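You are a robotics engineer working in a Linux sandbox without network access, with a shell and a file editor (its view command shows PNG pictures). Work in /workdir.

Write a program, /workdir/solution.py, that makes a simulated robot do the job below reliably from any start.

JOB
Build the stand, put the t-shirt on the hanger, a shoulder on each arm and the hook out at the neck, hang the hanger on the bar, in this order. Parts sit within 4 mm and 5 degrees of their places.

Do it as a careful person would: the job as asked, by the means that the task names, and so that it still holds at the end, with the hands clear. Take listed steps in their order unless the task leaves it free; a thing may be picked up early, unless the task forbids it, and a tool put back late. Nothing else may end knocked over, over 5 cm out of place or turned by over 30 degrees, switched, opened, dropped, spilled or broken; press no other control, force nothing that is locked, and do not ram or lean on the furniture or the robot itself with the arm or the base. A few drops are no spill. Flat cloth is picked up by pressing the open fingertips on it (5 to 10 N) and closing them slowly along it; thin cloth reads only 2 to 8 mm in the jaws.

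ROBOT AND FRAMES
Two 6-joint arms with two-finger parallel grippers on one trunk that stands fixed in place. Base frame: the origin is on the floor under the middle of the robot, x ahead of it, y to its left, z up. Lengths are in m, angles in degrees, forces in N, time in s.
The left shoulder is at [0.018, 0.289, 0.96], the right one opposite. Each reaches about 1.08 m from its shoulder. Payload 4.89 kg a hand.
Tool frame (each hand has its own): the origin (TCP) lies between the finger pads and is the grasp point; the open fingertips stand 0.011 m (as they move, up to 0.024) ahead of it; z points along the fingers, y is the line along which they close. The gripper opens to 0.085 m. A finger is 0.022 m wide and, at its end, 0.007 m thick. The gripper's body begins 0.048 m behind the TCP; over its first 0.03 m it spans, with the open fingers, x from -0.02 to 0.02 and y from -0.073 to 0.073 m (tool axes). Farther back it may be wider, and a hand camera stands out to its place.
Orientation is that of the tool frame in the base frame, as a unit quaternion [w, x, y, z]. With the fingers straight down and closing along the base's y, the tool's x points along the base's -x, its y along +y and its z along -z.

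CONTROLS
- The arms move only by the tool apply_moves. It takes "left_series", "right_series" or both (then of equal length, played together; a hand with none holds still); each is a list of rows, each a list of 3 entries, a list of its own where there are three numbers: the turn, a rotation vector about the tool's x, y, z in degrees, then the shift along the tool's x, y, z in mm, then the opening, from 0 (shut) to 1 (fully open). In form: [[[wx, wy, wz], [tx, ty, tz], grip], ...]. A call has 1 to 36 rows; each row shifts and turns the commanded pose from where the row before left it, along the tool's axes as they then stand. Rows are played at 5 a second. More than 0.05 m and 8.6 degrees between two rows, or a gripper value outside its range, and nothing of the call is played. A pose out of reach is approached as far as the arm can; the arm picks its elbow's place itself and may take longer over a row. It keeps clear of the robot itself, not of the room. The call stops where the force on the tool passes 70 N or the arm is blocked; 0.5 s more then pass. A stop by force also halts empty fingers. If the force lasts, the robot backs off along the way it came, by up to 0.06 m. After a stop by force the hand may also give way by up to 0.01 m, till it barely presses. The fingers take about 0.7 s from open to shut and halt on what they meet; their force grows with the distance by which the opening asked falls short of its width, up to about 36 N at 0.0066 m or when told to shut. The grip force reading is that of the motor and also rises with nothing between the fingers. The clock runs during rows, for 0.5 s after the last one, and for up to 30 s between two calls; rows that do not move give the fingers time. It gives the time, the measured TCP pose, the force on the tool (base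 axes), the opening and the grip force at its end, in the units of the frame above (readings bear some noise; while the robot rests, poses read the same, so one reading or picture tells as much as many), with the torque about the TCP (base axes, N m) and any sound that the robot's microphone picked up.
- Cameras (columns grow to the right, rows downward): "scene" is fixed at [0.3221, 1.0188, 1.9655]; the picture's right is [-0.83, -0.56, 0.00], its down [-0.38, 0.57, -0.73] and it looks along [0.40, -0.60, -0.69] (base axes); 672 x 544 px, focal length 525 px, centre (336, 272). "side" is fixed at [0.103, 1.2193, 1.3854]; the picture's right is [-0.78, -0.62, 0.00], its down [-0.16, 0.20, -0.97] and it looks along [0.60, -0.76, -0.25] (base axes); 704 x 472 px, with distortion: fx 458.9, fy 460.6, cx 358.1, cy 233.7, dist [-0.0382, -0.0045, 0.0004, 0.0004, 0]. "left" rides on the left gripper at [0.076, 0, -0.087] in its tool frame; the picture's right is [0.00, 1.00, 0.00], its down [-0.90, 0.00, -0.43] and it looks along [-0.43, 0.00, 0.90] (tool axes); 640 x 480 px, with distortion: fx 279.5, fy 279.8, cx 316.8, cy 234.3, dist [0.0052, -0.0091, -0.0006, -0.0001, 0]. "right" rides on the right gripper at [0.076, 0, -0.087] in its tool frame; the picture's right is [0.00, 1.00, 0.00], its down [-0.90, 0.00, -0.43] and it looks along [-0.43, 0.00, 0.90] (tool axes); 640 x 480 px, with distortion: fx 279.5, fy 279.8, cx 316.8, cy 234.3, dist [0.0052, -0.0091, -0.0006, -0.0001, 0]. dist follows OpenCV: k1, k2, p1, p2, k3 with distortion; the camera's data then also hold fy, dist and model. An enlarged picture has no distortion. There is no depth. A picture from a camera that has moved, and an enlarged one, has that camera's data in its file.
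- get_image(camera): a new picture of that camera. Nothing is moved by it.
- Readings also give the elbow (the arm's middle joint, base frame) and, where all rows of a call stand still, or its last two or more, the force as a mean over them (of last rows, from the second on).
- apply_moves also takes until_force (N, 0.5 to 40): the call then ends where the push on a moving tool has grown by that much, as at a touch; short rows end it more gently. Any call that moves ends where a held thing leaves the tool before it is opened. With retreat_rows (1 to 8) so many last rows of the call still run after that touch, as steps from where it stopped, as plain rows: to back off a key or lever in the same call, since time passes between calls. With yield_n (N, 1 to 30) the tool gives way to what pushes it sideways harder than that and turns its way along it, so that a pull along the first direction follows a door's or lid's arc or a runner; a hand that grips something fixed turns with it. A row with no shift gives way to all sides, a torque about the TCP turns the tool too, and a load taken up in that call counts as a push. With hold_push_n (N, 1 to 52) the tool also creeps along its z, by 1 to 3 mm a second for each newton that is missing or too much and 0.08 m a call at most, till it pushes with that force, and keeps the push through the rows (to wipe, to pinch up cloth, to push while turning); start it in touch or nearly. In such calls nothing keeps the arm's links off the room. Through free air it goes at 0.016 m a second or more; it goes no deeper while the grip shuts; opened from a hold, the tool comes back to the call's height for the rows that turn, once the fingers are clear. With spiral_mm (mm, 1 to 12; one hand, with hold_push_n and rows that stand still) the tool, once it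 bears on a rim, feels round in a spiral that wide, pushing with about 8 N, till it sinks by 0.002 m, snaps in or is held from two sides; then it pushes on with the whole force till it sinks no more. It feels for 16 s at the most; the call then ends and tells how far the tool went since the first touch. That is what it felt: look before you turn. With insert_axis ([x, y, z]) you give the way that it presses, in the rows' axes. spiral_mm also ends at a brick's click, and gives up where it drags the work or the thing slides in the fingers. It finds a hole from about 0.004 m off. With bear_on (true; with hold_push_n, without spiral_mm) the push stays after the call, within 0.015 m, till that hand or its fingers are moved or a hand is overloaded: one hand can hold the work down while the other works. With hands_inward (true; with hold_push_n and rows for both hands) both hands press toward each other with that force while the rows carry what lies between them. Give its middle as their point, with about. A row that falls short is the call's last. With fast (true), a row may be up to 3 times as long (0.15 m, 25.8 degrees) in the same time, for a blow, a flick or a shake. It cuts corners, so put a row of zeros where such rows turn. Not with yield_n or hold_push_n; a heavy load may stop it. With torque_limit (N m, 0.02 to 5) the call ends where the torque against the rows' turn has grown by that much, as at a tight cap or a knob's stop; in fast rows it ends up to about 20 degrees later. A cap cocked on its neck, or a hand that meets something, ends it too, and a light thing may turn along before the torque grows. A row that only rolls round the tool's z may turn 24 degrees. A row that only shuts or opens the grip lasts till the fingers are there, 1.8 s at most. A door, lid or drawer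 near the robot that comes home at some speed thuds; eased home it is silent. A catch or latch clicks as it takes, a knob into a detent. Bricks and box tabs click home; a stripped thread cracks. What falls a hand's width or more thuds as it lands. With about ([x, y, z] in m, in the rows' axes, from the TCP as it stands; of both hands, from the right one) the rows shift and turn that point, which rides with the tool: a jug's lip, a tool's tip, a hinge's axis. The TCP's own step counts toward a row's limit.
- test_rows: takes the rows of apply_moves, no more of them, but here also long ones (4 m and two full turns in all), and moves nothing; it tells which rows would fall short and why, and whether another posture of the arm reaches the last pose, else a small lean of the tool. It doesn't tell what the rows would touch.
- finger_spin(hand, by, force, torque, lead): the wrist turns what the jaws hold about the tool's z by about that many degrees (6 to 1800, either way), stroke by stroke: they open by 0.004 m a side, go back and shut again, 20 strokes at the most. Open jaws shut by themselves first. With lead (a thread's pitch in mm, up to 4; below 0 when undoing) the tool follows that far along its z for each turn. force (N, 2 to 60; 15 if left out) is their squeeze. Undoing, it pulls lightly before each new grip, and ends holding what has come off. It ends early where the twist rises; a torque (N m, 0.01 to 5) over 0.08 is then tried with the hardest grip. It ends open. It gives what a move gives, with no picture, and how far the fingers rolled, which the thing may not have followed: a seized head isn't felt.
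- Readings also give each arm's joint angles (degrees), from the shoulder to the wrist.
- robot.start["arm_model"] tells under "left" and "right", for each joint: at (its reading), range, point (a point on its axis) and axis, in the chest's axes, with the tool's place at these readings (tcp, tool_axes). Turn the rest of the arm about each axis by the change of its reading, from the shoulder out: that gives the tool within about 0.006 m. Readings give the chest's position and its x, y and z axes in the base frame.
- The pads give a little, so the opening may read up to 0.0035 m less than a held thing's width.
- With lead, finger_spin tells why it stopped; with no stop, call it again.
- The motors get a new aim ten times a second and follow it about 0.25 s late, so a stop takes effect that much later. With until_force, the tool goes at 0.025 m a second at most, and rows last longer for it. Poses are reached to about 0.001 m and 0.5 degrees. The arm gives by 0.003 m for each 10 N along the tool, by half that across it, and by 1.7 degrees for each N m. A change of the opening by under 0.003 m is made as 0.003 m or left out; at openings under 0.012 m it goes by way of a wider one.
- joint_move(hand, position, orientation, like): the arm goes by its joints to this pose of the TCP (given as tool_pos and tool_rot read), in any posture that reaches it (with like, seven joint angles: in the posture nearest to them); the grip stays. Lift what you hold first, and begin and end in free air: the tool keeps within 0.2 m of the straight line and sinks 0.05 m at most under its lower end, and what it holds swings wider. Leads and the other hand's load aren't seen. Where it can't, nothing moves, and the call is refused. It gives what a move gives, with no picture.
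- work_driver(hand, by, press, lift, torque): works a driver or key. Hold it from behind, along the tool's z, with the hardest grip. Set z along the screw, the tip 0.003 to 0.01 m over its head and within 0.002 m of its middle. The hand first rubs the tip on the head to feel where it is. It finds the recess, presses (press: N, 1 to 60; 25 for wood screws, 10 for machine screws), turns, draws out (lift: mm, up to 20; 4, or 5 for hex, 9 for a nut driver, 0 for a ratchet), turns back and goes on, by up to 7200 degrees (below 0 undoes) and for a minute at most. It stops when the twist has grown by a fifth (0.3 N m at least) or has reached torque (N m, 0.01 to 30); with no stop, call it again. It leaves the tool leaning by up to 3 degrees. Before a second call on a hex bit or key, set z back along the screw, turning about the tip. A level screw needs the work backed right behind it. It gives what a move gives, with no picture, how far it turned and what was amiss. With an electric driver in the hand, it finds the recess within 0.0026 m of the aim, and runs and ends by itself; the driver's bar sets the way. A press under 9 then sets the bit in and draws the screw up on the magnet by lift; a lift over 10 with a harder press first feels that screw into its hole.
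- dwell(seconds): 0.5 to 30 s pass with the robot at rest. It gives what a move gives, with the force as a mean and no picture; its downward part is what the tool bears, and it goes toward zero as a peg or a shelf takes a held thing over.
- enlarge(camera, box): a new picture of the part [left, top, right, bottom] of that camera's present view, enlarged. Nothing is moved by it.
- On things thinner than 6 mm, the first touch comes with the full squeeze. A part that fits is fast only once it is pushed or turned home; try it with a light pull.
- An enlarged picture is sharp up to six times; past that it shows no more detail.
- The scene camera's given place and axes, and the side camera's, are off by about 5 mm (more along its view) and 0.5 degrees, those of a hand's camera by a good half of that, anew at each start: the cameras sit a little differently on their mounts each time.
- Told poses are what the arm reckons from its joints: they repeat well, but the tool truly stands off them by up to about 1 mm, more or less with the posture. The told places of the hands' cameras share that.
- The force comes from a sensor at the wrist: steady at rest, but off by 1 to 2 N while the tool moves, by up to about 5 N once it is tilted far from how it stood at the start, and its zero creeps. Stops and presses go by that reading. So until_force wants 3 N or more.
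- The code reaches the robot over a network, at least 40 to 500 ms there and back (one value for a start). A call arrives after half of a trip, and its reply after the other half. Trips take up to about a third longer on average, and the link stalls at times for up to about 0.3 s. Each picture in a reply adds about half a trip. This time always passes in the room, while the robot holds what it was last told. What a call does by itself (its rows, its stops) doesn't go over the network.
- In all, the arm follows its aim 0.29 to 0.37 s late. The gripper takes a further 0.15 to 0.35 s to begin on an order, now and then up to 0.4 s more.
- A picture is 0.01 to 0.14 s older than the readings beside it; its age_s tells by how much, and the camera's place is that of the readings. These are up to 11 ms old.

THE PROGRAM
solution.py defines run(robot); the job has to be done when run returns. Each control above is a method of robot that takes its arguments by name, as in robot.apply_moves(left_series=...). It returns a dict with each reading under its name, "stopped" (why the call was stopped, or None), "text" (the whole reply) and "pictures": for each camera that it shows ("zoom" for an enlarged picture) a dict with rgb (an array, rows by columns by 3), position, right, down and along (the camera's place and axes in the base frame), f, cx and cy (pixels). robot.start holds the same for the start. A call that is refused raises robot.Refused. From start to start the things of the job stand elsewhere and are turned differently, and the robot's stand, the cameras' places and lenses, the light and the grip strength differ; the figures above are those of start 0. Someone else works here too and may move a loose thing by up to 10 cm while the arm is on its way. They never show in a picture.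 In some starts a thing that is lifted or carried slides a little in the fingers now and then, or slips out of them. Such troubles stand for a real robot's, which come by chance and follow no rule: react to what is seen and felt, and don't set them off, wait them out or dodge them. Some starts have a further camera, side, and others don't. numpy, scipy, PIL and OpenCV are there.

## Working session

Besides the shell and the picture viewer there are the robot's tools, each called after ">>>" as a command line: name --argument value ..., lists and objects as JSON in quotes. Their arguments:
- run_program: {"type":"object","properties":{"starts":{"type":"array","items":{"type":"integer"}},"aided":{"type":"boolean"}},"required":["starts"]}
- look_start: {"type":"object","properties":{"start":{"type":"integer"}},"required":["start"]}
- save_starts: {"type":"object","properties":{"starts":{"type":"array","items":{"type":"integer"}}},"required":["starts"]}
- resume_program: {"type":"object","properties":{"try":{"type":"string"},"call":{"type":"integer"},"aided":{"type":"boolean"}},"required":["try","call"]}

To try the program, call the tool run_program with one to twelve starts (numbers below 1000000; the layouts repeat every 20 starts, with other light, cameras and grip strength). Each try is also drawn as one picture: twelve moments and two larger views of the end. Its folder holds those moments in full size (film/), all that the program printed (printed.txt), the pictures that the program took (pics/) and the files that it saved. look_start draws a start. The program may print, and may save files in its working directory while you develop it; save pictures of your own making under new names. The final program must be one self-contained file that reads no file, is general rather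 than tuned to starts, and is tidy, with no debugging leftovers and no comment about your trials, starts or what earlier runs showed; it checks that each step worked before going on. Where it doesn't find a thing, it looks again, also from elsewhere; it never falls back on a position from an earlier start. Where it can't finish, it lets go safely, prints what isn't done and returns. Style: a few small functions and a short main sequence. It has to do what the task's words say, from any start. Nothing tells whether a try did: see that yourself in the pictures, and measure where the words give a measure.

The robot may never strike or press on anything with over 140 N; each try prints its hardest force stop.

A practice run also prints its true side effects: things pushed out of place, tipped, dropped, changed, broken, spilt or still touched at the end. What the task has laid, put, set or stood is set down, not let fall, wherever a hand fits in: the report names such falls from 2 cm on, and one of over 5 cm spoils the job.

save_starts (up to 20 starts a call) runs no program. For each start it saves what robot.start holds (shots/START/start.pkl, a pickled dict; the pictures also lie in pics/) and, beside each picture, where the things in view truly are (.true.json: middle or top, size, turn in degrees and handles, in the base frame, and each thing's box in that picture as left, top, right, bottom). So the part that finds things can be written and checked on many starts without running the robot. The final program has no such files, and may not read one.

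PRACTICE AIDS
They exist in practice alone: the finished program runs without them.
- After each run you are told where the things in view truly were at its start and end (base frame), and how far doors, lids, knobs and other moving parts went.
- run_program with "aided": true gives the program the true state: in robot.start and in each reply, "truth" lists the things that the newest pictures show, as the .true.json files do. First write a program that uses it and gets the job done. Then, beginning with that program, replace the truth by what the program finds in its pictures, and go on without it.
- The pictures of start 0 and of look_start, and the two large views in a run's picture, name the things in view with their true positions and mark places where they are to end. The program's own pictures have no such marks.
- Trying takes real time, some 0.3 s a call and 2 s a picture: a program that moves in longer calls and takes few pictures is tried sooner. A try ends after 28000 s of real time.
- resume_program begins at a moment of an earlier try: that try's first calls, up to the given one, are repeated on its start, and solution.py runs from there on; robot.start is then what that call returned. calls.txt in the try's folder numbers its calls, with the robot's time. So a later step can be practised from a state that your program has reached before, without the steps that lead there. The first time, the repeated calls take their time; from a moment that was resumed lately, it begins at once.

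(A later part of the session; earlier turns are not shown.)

>>> run_program --starts '[1,10,11,16,5,12,13,2,18,40,44,39]' --aided true

```text
start 1: the program ran to its end; ended at 206 s after 90 calls; force stops 1, the hardest at 70 N; side effects: cr joiner1 on the floor; cr hook1 on the floor; cr head1 on the floor; cr joiner2 on the floor; cr hook2 on the floor; cr head2 on the floor; picture: runs/026_start1/film.png
truly, at the start (base frame, m): rail base middle [0.846, -0.191, 0.751], turned -90.0 degrees; steel tube middle [0.82, -0.505, 0.746], turned -100.0 degrees; steel tube middle [0.805, -0.588, 0.746], turned -100.0 degrees; tube joiner middle [0.551, -0.188, 0.758], turned -159.0 degrees; side hook middle [0.736, 0.078, 0.731], turned 166.0 degrees; post head middle [0.603, -0.012, 0.756], turned -25.0 degrees; steel tube middle [0.812, -0.547, 0.746], turned -100.0 degrees; steel tube middle [0.797, -0.629, 0.746], turned -100.0 degrees; tube joiner middle [0.631, -0.283, 0.758], turned 46.0 degrees; side hook middle [0.606, -0.069, 0.731], turned -164.0 degrees; post head middle [0.571, -0.258, 0.756], turned 177.0 degrees; top bar middle [0.79, -0.671, 0.746], turned -10.0 degrees; end knob middle [0.754, 0.193, 0.732], turned -142.0 degrees; end knob middle [0.625, -0.143, 0.732], turned 176.0 degrees; t-shirt middle [0.629, 0.29, 0.755], its own corners (two of the hem, then the upper outer ends) [[0.596, 0.273, 0.734], [0.562, 0.302, 0.721], [0.607, 0.245, 0.721], [0.542, 0.357, 0.721]], the middle of its top edge [0.671, 0.305, 0.722], 15% lying open; hanger middle [0.984, 0.307, 0.742], turned -97.0 degrees
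truly, at the end (base frame, m): rail base middle [0.846, -0.191, 0.751], turned -90.0 degrees; steel tube middle [0.82, -0.505, 0.746], turned -100.0 degrees; steel tube middle [0.805, -0.588, 0.746], turned -100.0 degrees; tube joiner middle [0.524, 0.002, 0.012], turned 166.0 degrees; side hook middle [0.382, 0.064, 0.011], turned -152.0 degrees; post head middle [0.372, 0.018, 0.036], turned 15.0 degrees; steel tube middle [0.812, -0.547, 0.746], turned -100.0 degrees; steel tube middle [0.797, -0.629, 0.746], turned -100.0 degrees; tube joiner middle [0.341, -0.027, 0.012], turned 152.0 degrees; side hook middle [0.386, 0.033, 0.011], turned -65.0 degrees; post head middle [0.378, -0.259, 0.036], turned 169.0 degrees; top bar middle [0.79, -0.671, 0.746], turned -10.0 degrees; end knob middle [0.749, 0.172, 0.732], turned -66.0 degrees; end knob middle [1.023, -0.229, 0.012], turned -116.0 degrees; t-shirt middle [0.661, 0.096, 0.747], its own corners (two of the hem, then the upper outer ends) [[0.776, 0.248, 0.722], [0.756, 0.065, 0.727], [0.667, -0.093, 0.734], [0.682, 0.226, 0.748]], the middle of its top edge [0.541, -0.033, 0.795], 33% lying open; hanger middle [0.548, 0.146, 0.791], turned 67.0 degrees

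start 10: the program ran to its end; ended at 199 s after 89 calls; force stops 0; side effects: cr joiner1 on the floor; cr hook1 on the floor; cr head1 on the floor; cr knob1 on the floor; cr joiner2 on the floor; cr hook2 on the floor; picture: runs/026_start10/film.png
truly, at the start (base frame, m): rail base middle [0.913, -0.038, 0.751], turned -94.0 degrees; steel tube middle [0.789, -0.389, 0.746], turned -86.0 degrees; steel tube middle [0.796, -0.473, 0.746], turned -86.0 degrees; tube joiner middle [0.566, -0.222, 0.758], turned -100.0 degrees; side hook middle [0.654, 0.189, 0.731], turned 110.0 degrees; post head middle [0.604, -0.005, 0.756], turned -42.0 degrees; steel tube middle [0.792, -0.431, 0.746], turned -86.0 degrees; steel tube middle [0.799, -0.515, 0.746], turned -86.0 degrees; tube joiner middle [0.672, -0.149, 0.758], turned 15.0 degrees; side hook middle [0.722, 0.036, 0.731], turned -66.0 degrees; post head middle [0.649, -0.308, 0.756], turned 75.0 degrees; top bar middle [0.802, -0.556, 0.746], turned 4.0 degrees; end knob middle [0.735, 0.206, 0.732], turned 78.0 degrees; end knob middle [0.621, 0.059, 0.732], turned -176.0 degrees; t-shirt middle [0.679, 0.39, 0.755], its own corners (two of the hem, then the upper outer ends) [[0.646, 0.373, 0.734], [0.612, 0.402, 0.721], [0.657, 0.345, 0.721], [0.592, 0.457, 0.721]], the middle of its top edge [0.721, 0.405, 0.722], 15% lying open; hanger middle [0.997, 0.413, 0.742], turned -96.0 degrees
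truly, at the end (base frame, m): rail base middle [0.913, -0.038, 0.751], turned -94.0 degrees; steel tube middle [0.789, -0.389, 0.746], turned -86.0 degrees; steel tube middle [0.796, -0.473, 0.746], turned -86.0 degrees; tube joiner middle [0.448, -0.47, 0.012], turned -84.0 degrees; side hook middle [0.423, 0.161, 0.011], turned 72.0 degrees; post head middle [1.048, 0.204, 0.012], turned 105.0 degrees; steel tube middle [0.792, -0.431, 0.746], turned -86.0 degrees; steel tube middle [0.799, -0.515, 0.746], turned -86.0 degrees; tube joiner middle [0.419, 0.09, 0.012], turned 34.0 degrees; side hook middle [0.176, -0.308, 0.008], turned -38.0 degrees; post head middle [0.649, -0.308, 0.756], turned 75.0 degrees; top bar middle [0.802, -0.556, 0.746], turned 4.0 degrees; end knob middle [0.354, 0.253, 0.012], turned 22.0 degrees; end knob middle [0.618, 0.097, 0.016], turned 175.0 degrees; t-shirt middle [0.761, 0.062, 0.743], its own corners (two of the hem, then the upper outer ends) [[0.849, 0.233, 0.722], [0.828, 0.042, 0.722], [0.815, -0.074, 0.721], [0.71, 0.191, 0.734]], the middle of its top edge [0.646, -0.095, 0.802], 31% lying open; hanger middle [0.625, 0.126, 0.805], turned 65.0 degrees

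start 11: the program ran to its end; ended at 243 s after 117 calls; force stops 1, the hardest at 70 N; side effects: cr joiner1 on the floor; cr hook1 on the floor; cr head1 on the floor; cr knob1 on the floor; cr joiner2 on the floor; cr hook2 on the floor; picture: runs/026_start11/film.png
truly, at the start (base frame, m): rail base middle [0.901, -0.022, 0.751], turned -84.0 degrees; steel tube middle [0.722, -0.319, 0.746], turned -95.0 degrees; steel tube middle [0.714, -0.403, 0.746], turned -95.0 degrees; tube joiner middle [0.579, -0.046, 0.758], turned 108.0 degrees; side hook middle [0.661, 0.289, 0.731], turned -171.0 degrees; post head middle [0.693, 0.211, 0.756], turned 38.0 degrees; steel tube middle [0.718, -0.361, 0.746], turned -95.0 degrees; steel tube middle [0.71, -0.445, 0.746], turned -95.0 degrees; tube joiner middle [0.602, -0.229, 0.758], turned 92.0 degrees; side hook middle [0.688, 0.061, 0.731], turned 152.0 degrees; post head middle [0.602, 0.065, 0.756], turned 39.0 degrees; top bar middle [0.706, -0.486, 0.746], turned -5.0 degrees; end knob middle [0.708, -0.043, 0.732], turned -41.0 degrees; end knob middle [0.599, -0.147, 0.732], turned -152.0 degrees; t-shirt middle [0.679, 0.44, 0.755], its own corners (two of the hem, then the upper outer ends) [[0.646, 0.423, 0.734], [0.612, 0.452, 0.721], [0.657, 0.395, 0.721], [0.592, 0.507, 0.721]], the middle of its top edge [0.721, 0.455, 0.722], 15% lying open; hanger middle [0.92, 0.479, 0.742], turned -98.0 degrees
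truly, at the end (base frame, m): rail base middle [0.901, -0.022, 0.751], turned -84.0 degrees; steel tube middle [0.722, -0.319, 0.746], turned -95.0 degrees; steel tube middle [0.714, -0.403, 0.746], turned -95.0 degrees; tube joiner middle [0.468, 0.275, 0.012], turned -25.0 degrees; side hook middle [0.423, 0.301, 0.011], turned 172.0 degrees; post head middle [0.364, 0.09, 0.013], turned 133.0 degrees; steel tube middle [0.718, -0.361, 0.746], turned -95.0 degrees; steel tube middle [0.71, -0.445, 0.746], turned -95.0 degrees; tube joiner middle [0.518, 0.032, 0.012], turned 177.0 degrees; side hook middle [0.636, 0.27, 0.011], turned -123.0 degrees; post head middle [0.217, 0.142, 0.012], turned 51.0 degrees; top bar middle [0.706, -0.486, 0.746], turned -5.0 degrees; end knob middle [0.6, -0.068, 0.012], turned -160.0 degrees; end knob middle [0.446, -0.139, 0.012], turned 107.0 degrees; t-shirt middle [0.626, 0.021, 1.043], its own corners (two of the hem, then the upper outer ends) [[0.542, -0.084, 0.78], [0.692, 0.086, 0.743], [0.788, 0.175, 1.073], [0.426, -0.119, 1.179]], the middle of its top edge [0.652, 0.051, 1.279], 14% lying open; hanger middle [0.619, 0.02, 1.306], turned -146.0 degrees

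start 16: the program ran to its end; ended at 221 s after 96 calls; force stops 1, the hardest at 98 N; side effects: cr joiner1 on the floor; cr hook1 on the floor; cr head1 on the floor; cr knob1 on the floor; cr joiner2 on the floor; cr head2 on the floor; picture: runs/026_start16/film.png
truly, at the start (base frame, m): rail base middle [0.915, 0.01, 0.751], turned -88.0 degrees; steel tube middle [0.781, -0.299, 0.746], turned -99.0 degrees; steel tube middle [0.768, -0.382, 0.746], turned -99.0 degrees; tube joiner middle [0.606, -0.146, 0.758], turned -57.0 degrees; side hook middle [0.582, 0.128, 0.731], turned -69.0 degrees; post head middle [0.633, 0.003, 0.756], turned -35.0 degrees; steel tube middle [0.774, -0.34, 0.746], turned -99.0 degrees; steel tube middle [0.761, -0.423, 0.746], turned -99.0 degrees; tube joiner middle [0.713, -0.148, 0.758], turned -42.0 degrees; side hook middle [0.704, 0.043, 0.731], turned 68.0 degrees; post head middle [0.673, -0.062, 0.756], turned -80.0 degrees; top bar middle [0.755, -0.465, 0.746], turned -9.0 degrees; end knob middle [0.742, 0.278, 0.732], turned 118.0 degrees; end knob middle [0.713, 0.193, 0.732], turned -64.0 degrees; t-shirt middle [0.679, 0.44, 0.755], its own corners (two of the hem, then the upper outer ends) [[0.646, 0.423, 0.734], [0.612, 0.452, 0.721], [0.657, 0.395, 0.721], [0.592, 0.507, 0.721]], the middle of its top edge [0.721, 0.455, 0.722], 15% lying open; hanger middle [0.967, 0.482, 0.742], turned -101.0 degrees
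truly, at the end (base frame, m): rail base middle [0.915, 0.01, 0.751], turned -88.0 degrees; steel tube middle [0.781, -0.299, 0.746], turned -99.0 degrees; steel tube middle [0.768, -0.382, 0.746], turned -99.0 degrees; tube joiner middle [0.491, -0.37, 0.012], turned -15.0 degrees; side hook middle [0.489, 0.15, 0.011], turned -178.0 degrees; post head middle [0.422, 0.003, 0.036], turned -1.0 degrees; steel tube middle [0.774, -0.34, 0.746], turned -99.0 degrees; steel tube middle [0.761, -0.423, 0.746], turned -99.0 degrees; tube joiner middle [0.337, 0.071, 0.012], turned -4.0 degrees; side hook middle [0.642, -0.023, 0.731], turned 141.0 degrees; post head middle [0.362, -0.232, 0.012], turned -29.0 degrees; top bar middle [0.755, -0.465, 0.746], turned -9.0 degrees; end knob middle [0.074, 0.267, 0.012], turned 33.0 degrees; end knob middle [0.125, 1.117, 0.012], turned 33.0 degrees; t-shirt middle [0.729, 0.103, 0.747], its own corners (two of the hem, then the upper outer ends) [[0.826, 0.255, 0.722], [0.865, 0.088, 0.723], [0.759, -0.065, 0.721], [0.729, 0.229, 0.777]], the middle of its top edge [0.607, -0.037, 0.796], 34% lying open; hanger middle [0.626, 0.152, 0.791], turned 79.0 degrees

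start 5: the program ran to its end; ended at 220 s after 93 calls; force stops 2, the hardest at 138 N; side effects: cr joiner1 on the floor; cr hook1 on the floor; cr head1 on the floor; cr knob1 on the floor; cr joiner2 on the floor; cr hook2 on the floor; picture: runs/026_start5/film.png
truly, at the start (base frame, m): rail base middle [0.908, -0.017, 0.751], turned -83.0 degrees; steel tube middle [0.872, -0.32, 0.746], turned -98.0 degrees; steel tube middle [0.861, -0.403, 0.746], turned -98.0 degrees; tube joiner middle [0.694, 0.034, 0.758], turned 9.0 degrees; side hook middle [0.615, 0.236, 0.731], turned -180.0 degrees; post head middle [0.614, -0.2, 0.756], turned 49.0 degrees; steel tube middle [0.867, -0.361, 0.746], turned -98.0 degrees; steel tube middle [0.856, -0.444, 0.746], turned -98.0 degrees; tube joiner middle [0.613, -0.261, 0.758], turned -115.0 degrees; side hook middle [0.623, 0.055, 0.731], turned -76.0 degrees; post head middle [0.714, -0.09, 0.756], turned 58.0 degrees; top bar middle [0.85, -0.486, 0.746], turned -8.0 degrees; end knob middle [0.699, -0.149, 0.732], turned -68.0 degrees; end knob middle [0.773, 0.318, 0.732], turned 126.0 degrees; t-shirt middle [0.679, 0.44, 0.755], its own corners (two of the hem, then the upper outer ends) [[0.646, 0.423, 0.734], [0.612, 0.452, 0.721], [0.657, 0.395, 0.721], [0.592, 0.507, 0.721]], the middle of its top edge [0.721, 0.455, 0.722], 15% lying open; hanger middle [0.959, 0.437, 0.742], turned -82.0 degrees
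truly, at the end (base frame, m): rail base middle [0.908, -0.017, 0.751], turned -83.0 degrees; steel tube middle [0.872, -0.32, 0.746], turned -98.0 degrees; steel tube middle [0.861, -0.403, 0.746], turned -98.0 degrees; tube joiner middle [0.498, 0.333, 0.012], turned 132.0 degrees; side hook middle [0.27, 0.154, 0.011], turned 49.0 degrees; post head middle [0.433, -0.2, 0.036], turned 68.0 degrees; steel tube middle [0.867, -0.361, 0.746], turned -98.0 degrees; steel tube middle [0.856, -0.444, 0.746], turned -98.0 degrees; tube joiner middle [0.566, -0.489, 0.012], turned -174.0 degrees; side hook middle [0.286, 0.108, 0.008], turned 4.0 degrees; post head middle [0.28, 0.277, 0.013], turned 14.0 degrees; top bar middle [0.85, -0.486, 0.746], turned -8.0 degrees; end knob middle [1.263, 0.568, 0.012], turned -39.0 degrees; end knob middle [0.758, 0.31, 0.732], turned -153.0 degrees; t-shirt middle [0.716, 0.11, 0.749], its own corners (two of the hem, then the upper outer ends) [[0.805, 0.275, 0.722], [0.836, 0.103, 0.723], [0.757, -0.067, 0.728], [0.702, 0.259, 0.778]], the middle of its top edge [0.598, -0.026, 0.797], 34% lying open; hanger middle [0.607, 0.15, 0.797], turned 84.0 degrees

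start 12: the program ran to its end; ended at 265 s after 118 calls; force stops 0; side effects: cr joiner1 on the floor; cr hook1 on the floor; cr head1 on the floor; cr knob1 on the floor; cr joiner2 on the floor; cr hook2 on the floor; picture: runs/026_start12/film.png
truly, at the start (base frame, m): rail base middle [0.888, 0.003, 0.751], turned -86.0 degrees; steel tube middle [0.799, -0.341, 0.746], turned -98.0 degrees; steel tube middle [0.787, -0.424, 0.746], turned -98.0 degrees; tube joiner middle [0.667, -0.083, 0.758], turned 2.0 degrees; side hook middle [0.581, 0.193, 0.731], turned 139.0 degrees; post head middle [0.707, 0.103, 0.756], turned -75.0 degrees; steel tube middle [0.793, -0.382, 0.746], turned -98.0 degrees; steel tube middle [0.78, -0.465, 0.746], turned -98.0 degrees; tube joiner middle [0.575, -0.275, 0.758], turned 94.0 degrees; side hook middle [0.624, 0.071, 0.731], turned -159.0 degrees; post head middle [0.625, -0.149, 0.756], turned -9.0 degrees; top bar middle [0.774, -0.507, 0.746], turned -8.0 degrees; end knob middle [0.726, 0.284, 0.732], turned -157.0 degrees; end knob middle [0.705, 0.003, 0.732], turned -31.0 degrees; t-shirt middle [0.679, 0.44, 0.755], its own corners (two of the hem, then the upper outer ends) [[0.646, 0.423, 0.734], [0.612, 0.452, 0.721], [0.657, 0.395, 0.721], [0.592, 0.507, 0.721]], the middle of its top edge [0.721, 0.455, 0.722], 15% lying open; hanger middle [1.012, 0.449, 0.742], turned -88.0 degrees
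truly, at the end (base frame, m): rail base middle [0.888, 0.003, 0.751], turned -86.0 degrees; steel tube middle [0.799, -0.341, 0.746], turned -98.0 degrees; steel tube middle [0.787, -0.424, 0.746], turned -98.0 degrees; tube joiner middle [0.548, 0.089, 0.012], turned -16.0 degrees; side hook middle [0.386, 0.01, 0.009], turned 159.0 degrees; post head middle [0.446, 0.103, 0.036], turned -70.0 degrees; steel tube middle [0.793, -0.382, 0.746], turned -98.0 degrees; steel tube middle [0.78, -0.465, 0.746], turned -98.0 degrees; tube joiner middle [0.476, 0.225, 0.012], turned -180.0 degrees; side hook middle [0.446, 0.068, 0.011], turned -166.0 degrees; post head middle [0.447, -0.171, 0.012], turned -131.0 degrees; top bar middle [0.774, -0.507, 0.746], turned -8.0 degrees; end knob middle [0.406, -0.026, 0.012], turned -163.0 degrees; end knob middle [1.316, -0.668, 0.012], turned -86.0 degrees; t-shirt middle [0.625, 0.023, 1.052], its own corners (two of the hem, then the upper outer ends) [[0.583, -0.076, 0.8], [0.687, 0.049, 0.756], [0.805, 0.144, 1.058], [0.433, -0.108, 1.197]], the middle of its top edge [0.662, 0.062, 1.281], 13% lying open; hanger middle [0.61, 0.02, 1.306], turned -146.0 degrees

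start 13: the program ran to its end; ended at 147 s after 77 calls; force stops 0; side effects: cr hook1 on the floor; cr knob1 on the floor; cr joiner2 on the floor; cr hook2 on the floor; cr head2 on the floor; cr knob2 on the floor; picture: runs/026_start13/film.png
truly, at the start (base frame, m): rail base middle [0.927, -0.067, 0.751], turned -91.0 degrees; steel tube middle [0.936, -0.385, 0.746], turned -106.0 degrees; steel tube middle [0.913, -0.466, 0.746], turned -106.0 degrees; tube joiner middle [0.685, -0.362, 0.758], turned -106.0 degrees; side hook middle [0.693, 0.154, 0.731], turned 17.0 degrees; post head middle [0.763, 0.026, 0.756], turned 8.0 degrees; steel tube middle [0.925, -0.425, 0.746], turned -106.0 degrees; steel tube middle [0.902, -0.506, 0.746], turned -106.0 degrees; tube joiner middle [0.672, -0.178, 0.758], turned -143.0 degrees; side hook middle [0.675, -0.056, 0.731], turned -11.0 degrees; post head middle [0.659, -0.288, 0.756], turned 102.0 degrees; top bar middle [0.89, -0.546, 0.746], turned -16.0 degrees; end knob middle [0.594, -0.068, 0.732], turned 83.0 degrees; end knob middle [0.696, -0.113, 0.732], turned 77.0 degrees; t-shirt middle [0.729, 0.39, 0.755], its own corners (two of the hem, then the upper outer ends) [[0.696, 0.373, 0.734], [0.662, 0.402, 0.721], [0.707, 0.345, 0.721], [0.642, 0.457, 0.721]], the middle of its top edge [0.771, 0.405, 0.722], 15% lying open; hanger middle [0.999, 0.378, 0.742], turned -78.0 degrees
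truly, at the end (base frame, m): rail base middle [0.927, -0.067, 0.751], turned -91.0 degrees; steel tube middle [0.936, -0.385, 0.746], turned -106.0 degrees; steel tube middle [0.913, -0.466, 0.746], turned -106.0 degrees; tube joiner middle [0.685, -0.362, 0.758], turned -106.0 degrees; side hook middle [0.367, 0.453, 0.008], turned 85.0 degrees; post head middle [0.21, 0.055, 0.058], turned 78.0 degrees; steel tube middle [0.925, -0.425, 0.746], turned -106.0 degrees; steel tube middle [0.902, -0.506, 0.746], turned -106.0 degrees; tube joiner middle [0.378, -0.677, 0.012], turned 16.0 degrees; side hook middle [0.378, -0.28, 0.011], turned 116.0 degrees; post head middle [0.47, -0.287, 0.036], turned 143.0 degrees; top bar middle [0.89, -0.546, 0.746], turned -16.0 degrees; end knob middle [0.652, -0.038, 0.012], turned 128.0 degrees; end knob middle [0.347, 0.187, 0.012], turned -101.0 degrees; t-shirt middle [0.779, 0.09, 0.745], its own corners (two of the hem, then the upper outer ends) [[0.767, 0.088, 0.723], [0.758, 0.023, 0.724], [0.747, 0.0, 0.734], [0.79, 0.311, 0.724]], the middle of its top edge [0.852, 0.05, 0.754], 31% lying open; hanger middle [0.999, 0.378, 0.742], turned -78.0 degrees

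start 2: the program ran to its end; ended at 230 s after 113 calls; force stops 0; side effects: cr joiner1 on the floor; cr hook1 on the floor; cr head1 on the floor; cr knob1 on the floor; cr joiner2 on the floor; cr head2 on the floor; picture: runs/026_start2/film.png
truly, at the start (base frame, m): rail base middle [0.882, -0.073, 0.751], turned -90.0 degrees; steel tube middle [0.805, -0.381, 0.746], turned -87.0 degrees; steel tube middle [0.809, -0.465, 0.746], turned -87.0 degrees; tube joiner middle [0.645, 0.21, 0.758], turned -97.0 degrees; side hook middle [0.748, 0.222, 0.731], turned 15.0 degrees; post head middle [0.697, -0.27, 0.756], turned 82.0 degrees; steel tube middle [0.807, -0.423, 0.746], turned -87.0 degrees; steel tube middle [0.811, -0.507, 0.746], turned -87.0 degrees; tube joiner middle [0.678, -0.11, 0.758], turned -131.0 degrees; side hook middle [0.686, -0.001, 0.731], turned -130.0 degrees; post head middle [0.703, -0.16, 0.756], turned 147.0 degrees; top bar middle [0.814, -0.548, 0.746], turned 3.0 degrees; end knob middle [0.597, 0.116, 0.732], turned -60.0 degrees; end knob middle [0.824, 0.264, 0.732], turned 96.0 degrees; t-shirt middle [0.729, 0.39, 0.755], its own corners (two of the hem, then the upper outer ends) [[0.696, 0.373, 0.734], [0.662, 0.402, 0.721], [0.707, 0.345, 0.721], [0.642, 0.457, 0.721]], the middle of its top edge [0.771, 0.405, 0.722], 15% lying open; hanger middle [1.046, 0.401, 0.742], turned -88.0 degrees
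truly, at the end (base frame, m): rail base middle [0.882, -0.073, 0.751], turned -90.0 degrees; steel tube middle [0.805, -0.381, 0.746], turned -87.0 degrees; steel tube middle [0.809, -0.465, 0.746], turned -87.0 degrees; tube joiner middle [0.463, -0.012, 0.012], turned 151.0 degrees; side hook middle [0.493, 0.213, 0.011], turned 57.0 degrees; post head middle [0.477, -0.269, 0.036], turned 45.0 degrees; steel tube middle [0.807, -0.423, 0.746], turned -87.0 degrees; steel tube middle [0.811, -0.507, 0.746], turned -87.0 degrees; tube joiner middle [0.411, 0.154, 0.012], turned 1.0 degrees; side hook middle [0.759, 0.031, 0.731], turned -174.0 degrees; post head middle [0.537, -0.379, 0.036], turned -167.0 degrees; top bar middle [0.814, -0.548, 0.746], turned 3.0 degrees; end knob middle [0.089, -0.453, 0.012], turned 19.0 degrees; end knob middle [0.819, 0.264, 0.732], turned 171.0 degrees; t-shirt middle [0.598, -0.036, 1.05], its own corners (two of the hem, then the upper outer ends) [[0.585, -0.204, 0.83], [0.639, -0.045, 0.737], [0.726, 0.18, 1.022], [0.5, -0.215, 1.257]], the middle of its top edge [0.611, 0.053, 1.264], 14% lying open; hanger middle [0.602, 0.009, 1.306], turned -117.0 degrees

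start 18: the program ran to its end; ended at 232 s after 113 calls; force stops 0; side effects: cr joiner1 on the floor; cr hook1 on the floor; cr head1 on the floor; cr joiner2 on the floor; cr hook2 on the floor; cr head2 on the floor; picture: runs/026_start18/film.png
truly, at the start (base frame, m): rail base middle [0.916, -0.052, 0.751], turned -87.0 degrees; steel tube middle [0.789, -0.367, 0.746], turned -96.0 degrees; steel tube middle [0.78, -0.45, 0.746], turned -96.0 degrees; tube joiner middle [0.712, -0.055, 0.758], turned -129.0 degrees; side hook middle [0.759, 0.232, 0.731], turned 14.0 degrees; post head middle [0.613, 0.11, 0.756], turned -83.0 degrees; steel tube middle [0.785, -0.409, 0.746], turned -96.0 degrees; steel tube middle [0.776, -0.492, 0.746], turned -96.0 degrees; tube joiner middle [0.631, -0.099, 0.758], turned 137.0 degrees; side hook middle [0.673, 0.032, 0.731], turned 139.0 degrees; post head middle [0.584, 0.174, 0.756], turned -172.0 degrees; top bar middle [0.771, -0.534, 0.746], turned -6.0 degrees; end knob middle [0.577, 0.289, 0.732], turned -178.0 degrees; end knob middle [0.637, -0.158, 0.732], turned -29.0 degrees; t-shirt middle [0.679, 0.39, 0.755], its own corners (two of the hem, then the upper outer ends) [[0.646, 0.373, 0.734], [0.612, 0.402, 0.721], [0.657, 0.345, 0.721], [0.592, 0.457, 0.721]], the middle of its top edge [0.721, 0.405, 0.722], 15% lying open; hanger middle [0.956, 0.388, 0.742], turned -81.0 degrees
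truly, at the end (base frame, m): rail base middle [0.916, -0.052, 0.751], turned -87.0 degrees; steel tube middle [0.789, -0.367, 0.746], turned -96.0 degrees; steel tube middle [0.78, -0.45, 0.746], turned -96.0 degrees; tube joiner middle [0.438, -0.013, 0.012], turned 19.0 degrees; side hook middle [0.339, 0.188, 0.011], turned -141.0 degrees; post head middle [0.423, 0.11, 0.036], turned -57.0 degrees; steel tube middle [0.785, -0.409, 0.746], turned -96.0 degrees; steel tube middle [0.776, -0.492, 0.746], turned -96.0 degrees; tube joiner middle [0.294, 0.342, 0.012], turned -172.0 degrees; side hook middle [0.467, -0.039, 0.008], turned 78.0 degrees; post head middle [0.452, 0.18, 0.012], turned -76.0 degrees; top bar middle [0.771, -0.534, 0.746], turned -6.0 degrees; end knob middle [0.577, 0.284, 0.732], turned -108.0 degrees; end knob middle [0.16, -0.067, 0.058], turned -114.0 degrees; t-shirt middle [0.643, 0.019, 1.051], its own corners (two of the hem, then the upper outer ends) [[0.577, -0.07, 0.799], [0.675, 0.049, 0.755], [0.849, 0.128, 1.062], [0.451, -0.102, 1.195]], the middle of its top edge [0.678, 0.057, 1.278], 14% lying open; hanger middle [0.634, 0.019, 1.309], turned -148.0 degrees

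start 40: the program ran to its end; ended at 953 s after 407 calls; force stops 0; side effects: none; picture: runs/026_start40/film.png
truly, at the start (base frame, m): rail base middle [0.857, 0.092, 0.751], turned -95.0 degrees; steel tube middle [0.738, -0.258, 0.746], turned -75.0 degrees; steel tube middle [0.761, -0.339, 0.746], turned -75.0 degrees; tube joiner middle [0.641, -0.144, 0.758], turned 121.0 degrees; side hook middle [0.751, 0.409, 0.731], turned 107.0 degrees; post head middle [0.58, 0.334, 0.756], turned -23.0 degrees; steel tube middle [0.75, -0.299, 0.746], turned -75.0 degrees; steel tube middle [0.772, -0.38, 0.746], turned -75.0 degrees; tube joiner middle [0.595, -0.09, 0.758], turned 6.0 degrees; side hook middle [0.598, 0.137, 0.731], turned -121.0 degrees; post head middle [0.575, 0.261, 0.756], turned 61.0 degrees; top bar middle [0.783, -0.42, 0.746], turned 15.0 degrees; end knob middle [0.626, 0.056, 0.732], turned 62.0 degrees; end knob middle [0.639, 0.269, 0.732], turned 76.0 degrees; t-shirt middle [0.629, 0.54, 0.755], its own corners (two of the hem, then the upper outer ends) [[0.596, 0.523, 0.734], [0.562, 0.552, 0.721], [0.607, 0.495, 0.721], [0.542, 0.607, 0.721]], the middle of its top edge [0.671, 0.555, 0.722], 15% lying open; hanger middle [0.955, 0.56, 0.742], turned -83.0 degrees
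truly, at the end (base frame, m): rail base middle [0.857, 0.092, 0.751], turned -95.0 degrees; steel tube middle [0.876, 0.291, 0.899], turned 94.0 degrees; steel tube middle [0.874, 0.292, 1.24], turned -6.0 degrees; tube joiner middle [0.837, -0.107, 1.07], turned 116.0 degrees; side hook middle [0.833, -0.132, 1.117], turned -98.0 degrees; post head middle [0.835, -0.108, 1.409], turned -55.0 degrees; steel tube middle [0.837, -0.107, 0.899], turned -78.0 degrees; steel tube middle [0.836, -0.108, 1.24], turned -79.0 degrees; tube joiner middle [0.875, 0.291, 1.07], turned 39.0 degrees; side hook middle [0.876, 0.317, 1.117], turned 87.0 degrees; post head middle [0.873, 0.292, 1.409], turned 74.0 degrees; top bar middle [0.854, 0.092, 1.424], turned 85.0 degrees; end knob middle [0.834, -0.107, 1.448], turned -158.0 degrees; end knob middle [0.872, 0.292, 1.448], turned 165.0 degrees; t-shirt middle [0.629, 0.54, 0.755], its own corners (two of the hem, then the upper outer ends) [[0.596, 0.523, 0.734], [0.562, 0.552, 0.721], [0.607, 0.495, 0.721], [0.542, 0.607, 0.721]], the middle of its top edge [0.671, 0.555, 0.722], 15% lying open; hanger middle [0.853, 0.091, 1.339], turned -170.0 degrees

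start 44: the program ran to its end; ended at 1102 s after 476 calls; force stops 0; side effects: none; picture: runs/026_start44/film.png
truly, at the start (base frame, m): rail base middle [0.903, 0.053, 0.751], turned -89.0 degrees; steel tube middle [0.798, -0.306, 0.746], turned -73.0 degrees; steel tube middle [0.823, -0.387, 0.746], turned -73.0 degrees; tube joiner middle [0.692, 0.142, 0.758], turned -144.0 degrees; side hook middle [0.766, 0.363, 0.731], turned -19.0 degrees; post head middle [0.738, 0.077, 0.756], turned 136.0 degrees; steel tube middle [0.811, -0.346, 0.746], turned -73.0 degrees; steel tube middle [0.835, -0.427, 0.746], turned -73.0 degrees; tube joiner middle [0.628, -0.214, 0.758], turned 175.0 degrees; side hook middle [0.702, 0.224, 0.731], turned -145.0 degrees; post head middle [0.597, 0.065, 0.756], turned -86.0 degrees; top bar middle [0.847, -0.467, 0.746], turned 17.0 degrees; end knob middle [0.613, 0.303, 0.732], turned -159.0 degrees; end knob middle [0.607, 0.23, 0.732], turned 34.0 degrees; t-shirt middle [0.679, 0.49, 0.755], its own corners (two of the hem, then the upper outer ends) [[0.646, 0.473, 0.734], [0.612, 0.502, 0.721], [0.657, 0.445, 0.721], [0.592, 0.557, 0.721]], the middle of its top edge [0.721, 0.505, 0.722], 15% lying open; hanger middle [1.018, 0.514, 0.742], turned -68.0 degrees
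truly, at the end (base frame, m): rail base middle [0.903, 0.053, 0.751], turned -89.0 degrees; steel tube middle [0.9, 0.253, 0.9], turned -25.0 degrees; steel tube middle [0.889, 0.253, 1.24], turned -10.0 degrees; tube joiner middle [0.898, 0.253, 1.07], turned -130.0 degrees; side hook middle [0.895, 0.279, 1.117], turned 91.0 degrees; post head middle [0.881, -0.146, 1.409], turned 109.0 degrees; steel tube middle [0.904, -0.147, 0.9], turned -80.0 degrees; steel tube middle [0.892, -0.146, 1.24], turned -83.0 degrees; tube joiner middle [0.902, -0.147, 1.07], turned 175.0 degrees; side hook middle [0.898, -0.172, 1.117], turned -94.0 degrees; post head middle [0.879, 0.253, 1.409], turned -70.0 degrees; top bar middle [0.879, 0.053, 1.424], turned 90.0 degrees; end knob middle [0.876, 0.253, 1.448], turned 169.0 degrees; end knob middle [0.879, -0.146, 1.448], turned -164.0 degrees; t-shirt middle [0.679, 0.49, 0.754], its own corners (two of the hem, then the upper outer ends) [[0.646, 0.473, 0.734], [0.612, 0.502, 0.721], [0.657, 0.445, 0.721], [0.592, 0.557, 0.721]], the middle of its top edge [0.721, 0.505, 0.722], 15% lying open; hanger middle [0.88, 0.054, 1.339], turned -164.0 degrees

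start 39: the program ran to its end; ended at 1208 s after 476 calls; force stops 0; side effects: none; picture: runs/026_start39/film.png
truly, at the start (base frame, m): rail base middle [0.939, -0.061, 0.751], turned -91.0 degrees; steel tube middle [0.951, -0.386, 0.746], turned -107.0 degrees; steel tube middle [0.926, -0.466, 0.746], turned -107.0 degrees; tube joiner middle [0.661, -0.293, 0.758], turned -12.0 degrees; side hook middle [0.733, 0.158, 0.731], turned -161.0 degrees; post head middle [0.722, -0.18, 0.756], turned -165.0 degrees; steel tube middle [0.939, -0.426, 0.746], turned -107.0 degrees; steel tube middle [0.914, -0.506, 0.746], turned -107.0 degrees; tube joiner middle [0.736, -0.322, 0.758], turned -112.0 degrees; side hook middle [0.725, 0.093, 0.731], turned -163.0 degrees; post head middle [0.744, -0.087, 0.756], turned -109.0 degrees; top bar middle [0.901, -0.546, 0.746], turned -17.0 degrees; end knob middle [0.614, 0.078, 0.732], turned 86.0 degrees; end knob middle [0.741, -0.034, 0.732], turned 30.0 degrees; t-shirt middle [0.729, 0.39, 0.755], its own corners (two of the hem, then the upper outer ends) [[0.696, 0.373, 0.734], [0.662, 0.402, 0.721], [0.707, 0.345, 0.721], [0.642, 0.457, 0.721]], the middle of its top edge [0.771, 0.405, 0.722], 15% lying open; hanger middle [0.985, 0.389, 0.742], turned -86.0 degrees
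truly, at the end (base frame, m): rail base middle [0.939, -0.061, 0.751], turned -91.0 degrees; steel tube middle [0.942, 0.139, 0.9], turned -51.0 degrees; steel tube middle [0.933, -0.26, 0.899], turned 149.0 degrees; tube joiner middle [0.941, 0.139, 1.07], turned 19.0 degrees; side hook middle [0.937, 0.165, 1.117], turned 95.0 degrees; post head middle [0.927, 0.14, 1.409], turned -132.0 degrees; steel tube middle [0.934, 0.14, 1.24], turned -51.0 degrees; steel tube middle [0.923, -0.26, 1.24], turned -92.0 degrees; tube joiner middle [0.932, -0.26, 1.07], turned -104.0 degrees; side hook middle [0.928, -0.285, 1.118], turned -93.0 degrees; post head middle [0.914, -0.26, 1.409], turned -134.0 degrees; top bar middle [0.919, -0.06, 1.424], turned 88.0 degrees; end knob middle [0.925, 0.14, 1.448], turned 162.0 degrees; end knob middle [0.912, -0.26, 1.448], turned -170.0 degrees; t-shirt middle [0.729, 0.39, 0.755], its own corners (two of the hem, then the upper outer ends) [[0.696, 0.373, 0.734], [0.662, 0.402, 0.721], [0.707, 0.345, 0.721], [0.642, 0.457, 0.721]], the middle of its top edge [0.771, 0.405, 0.722], 15% lying open; hanger middle [0.918, -0.058, 1.339], turned -163.0 degrees
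```

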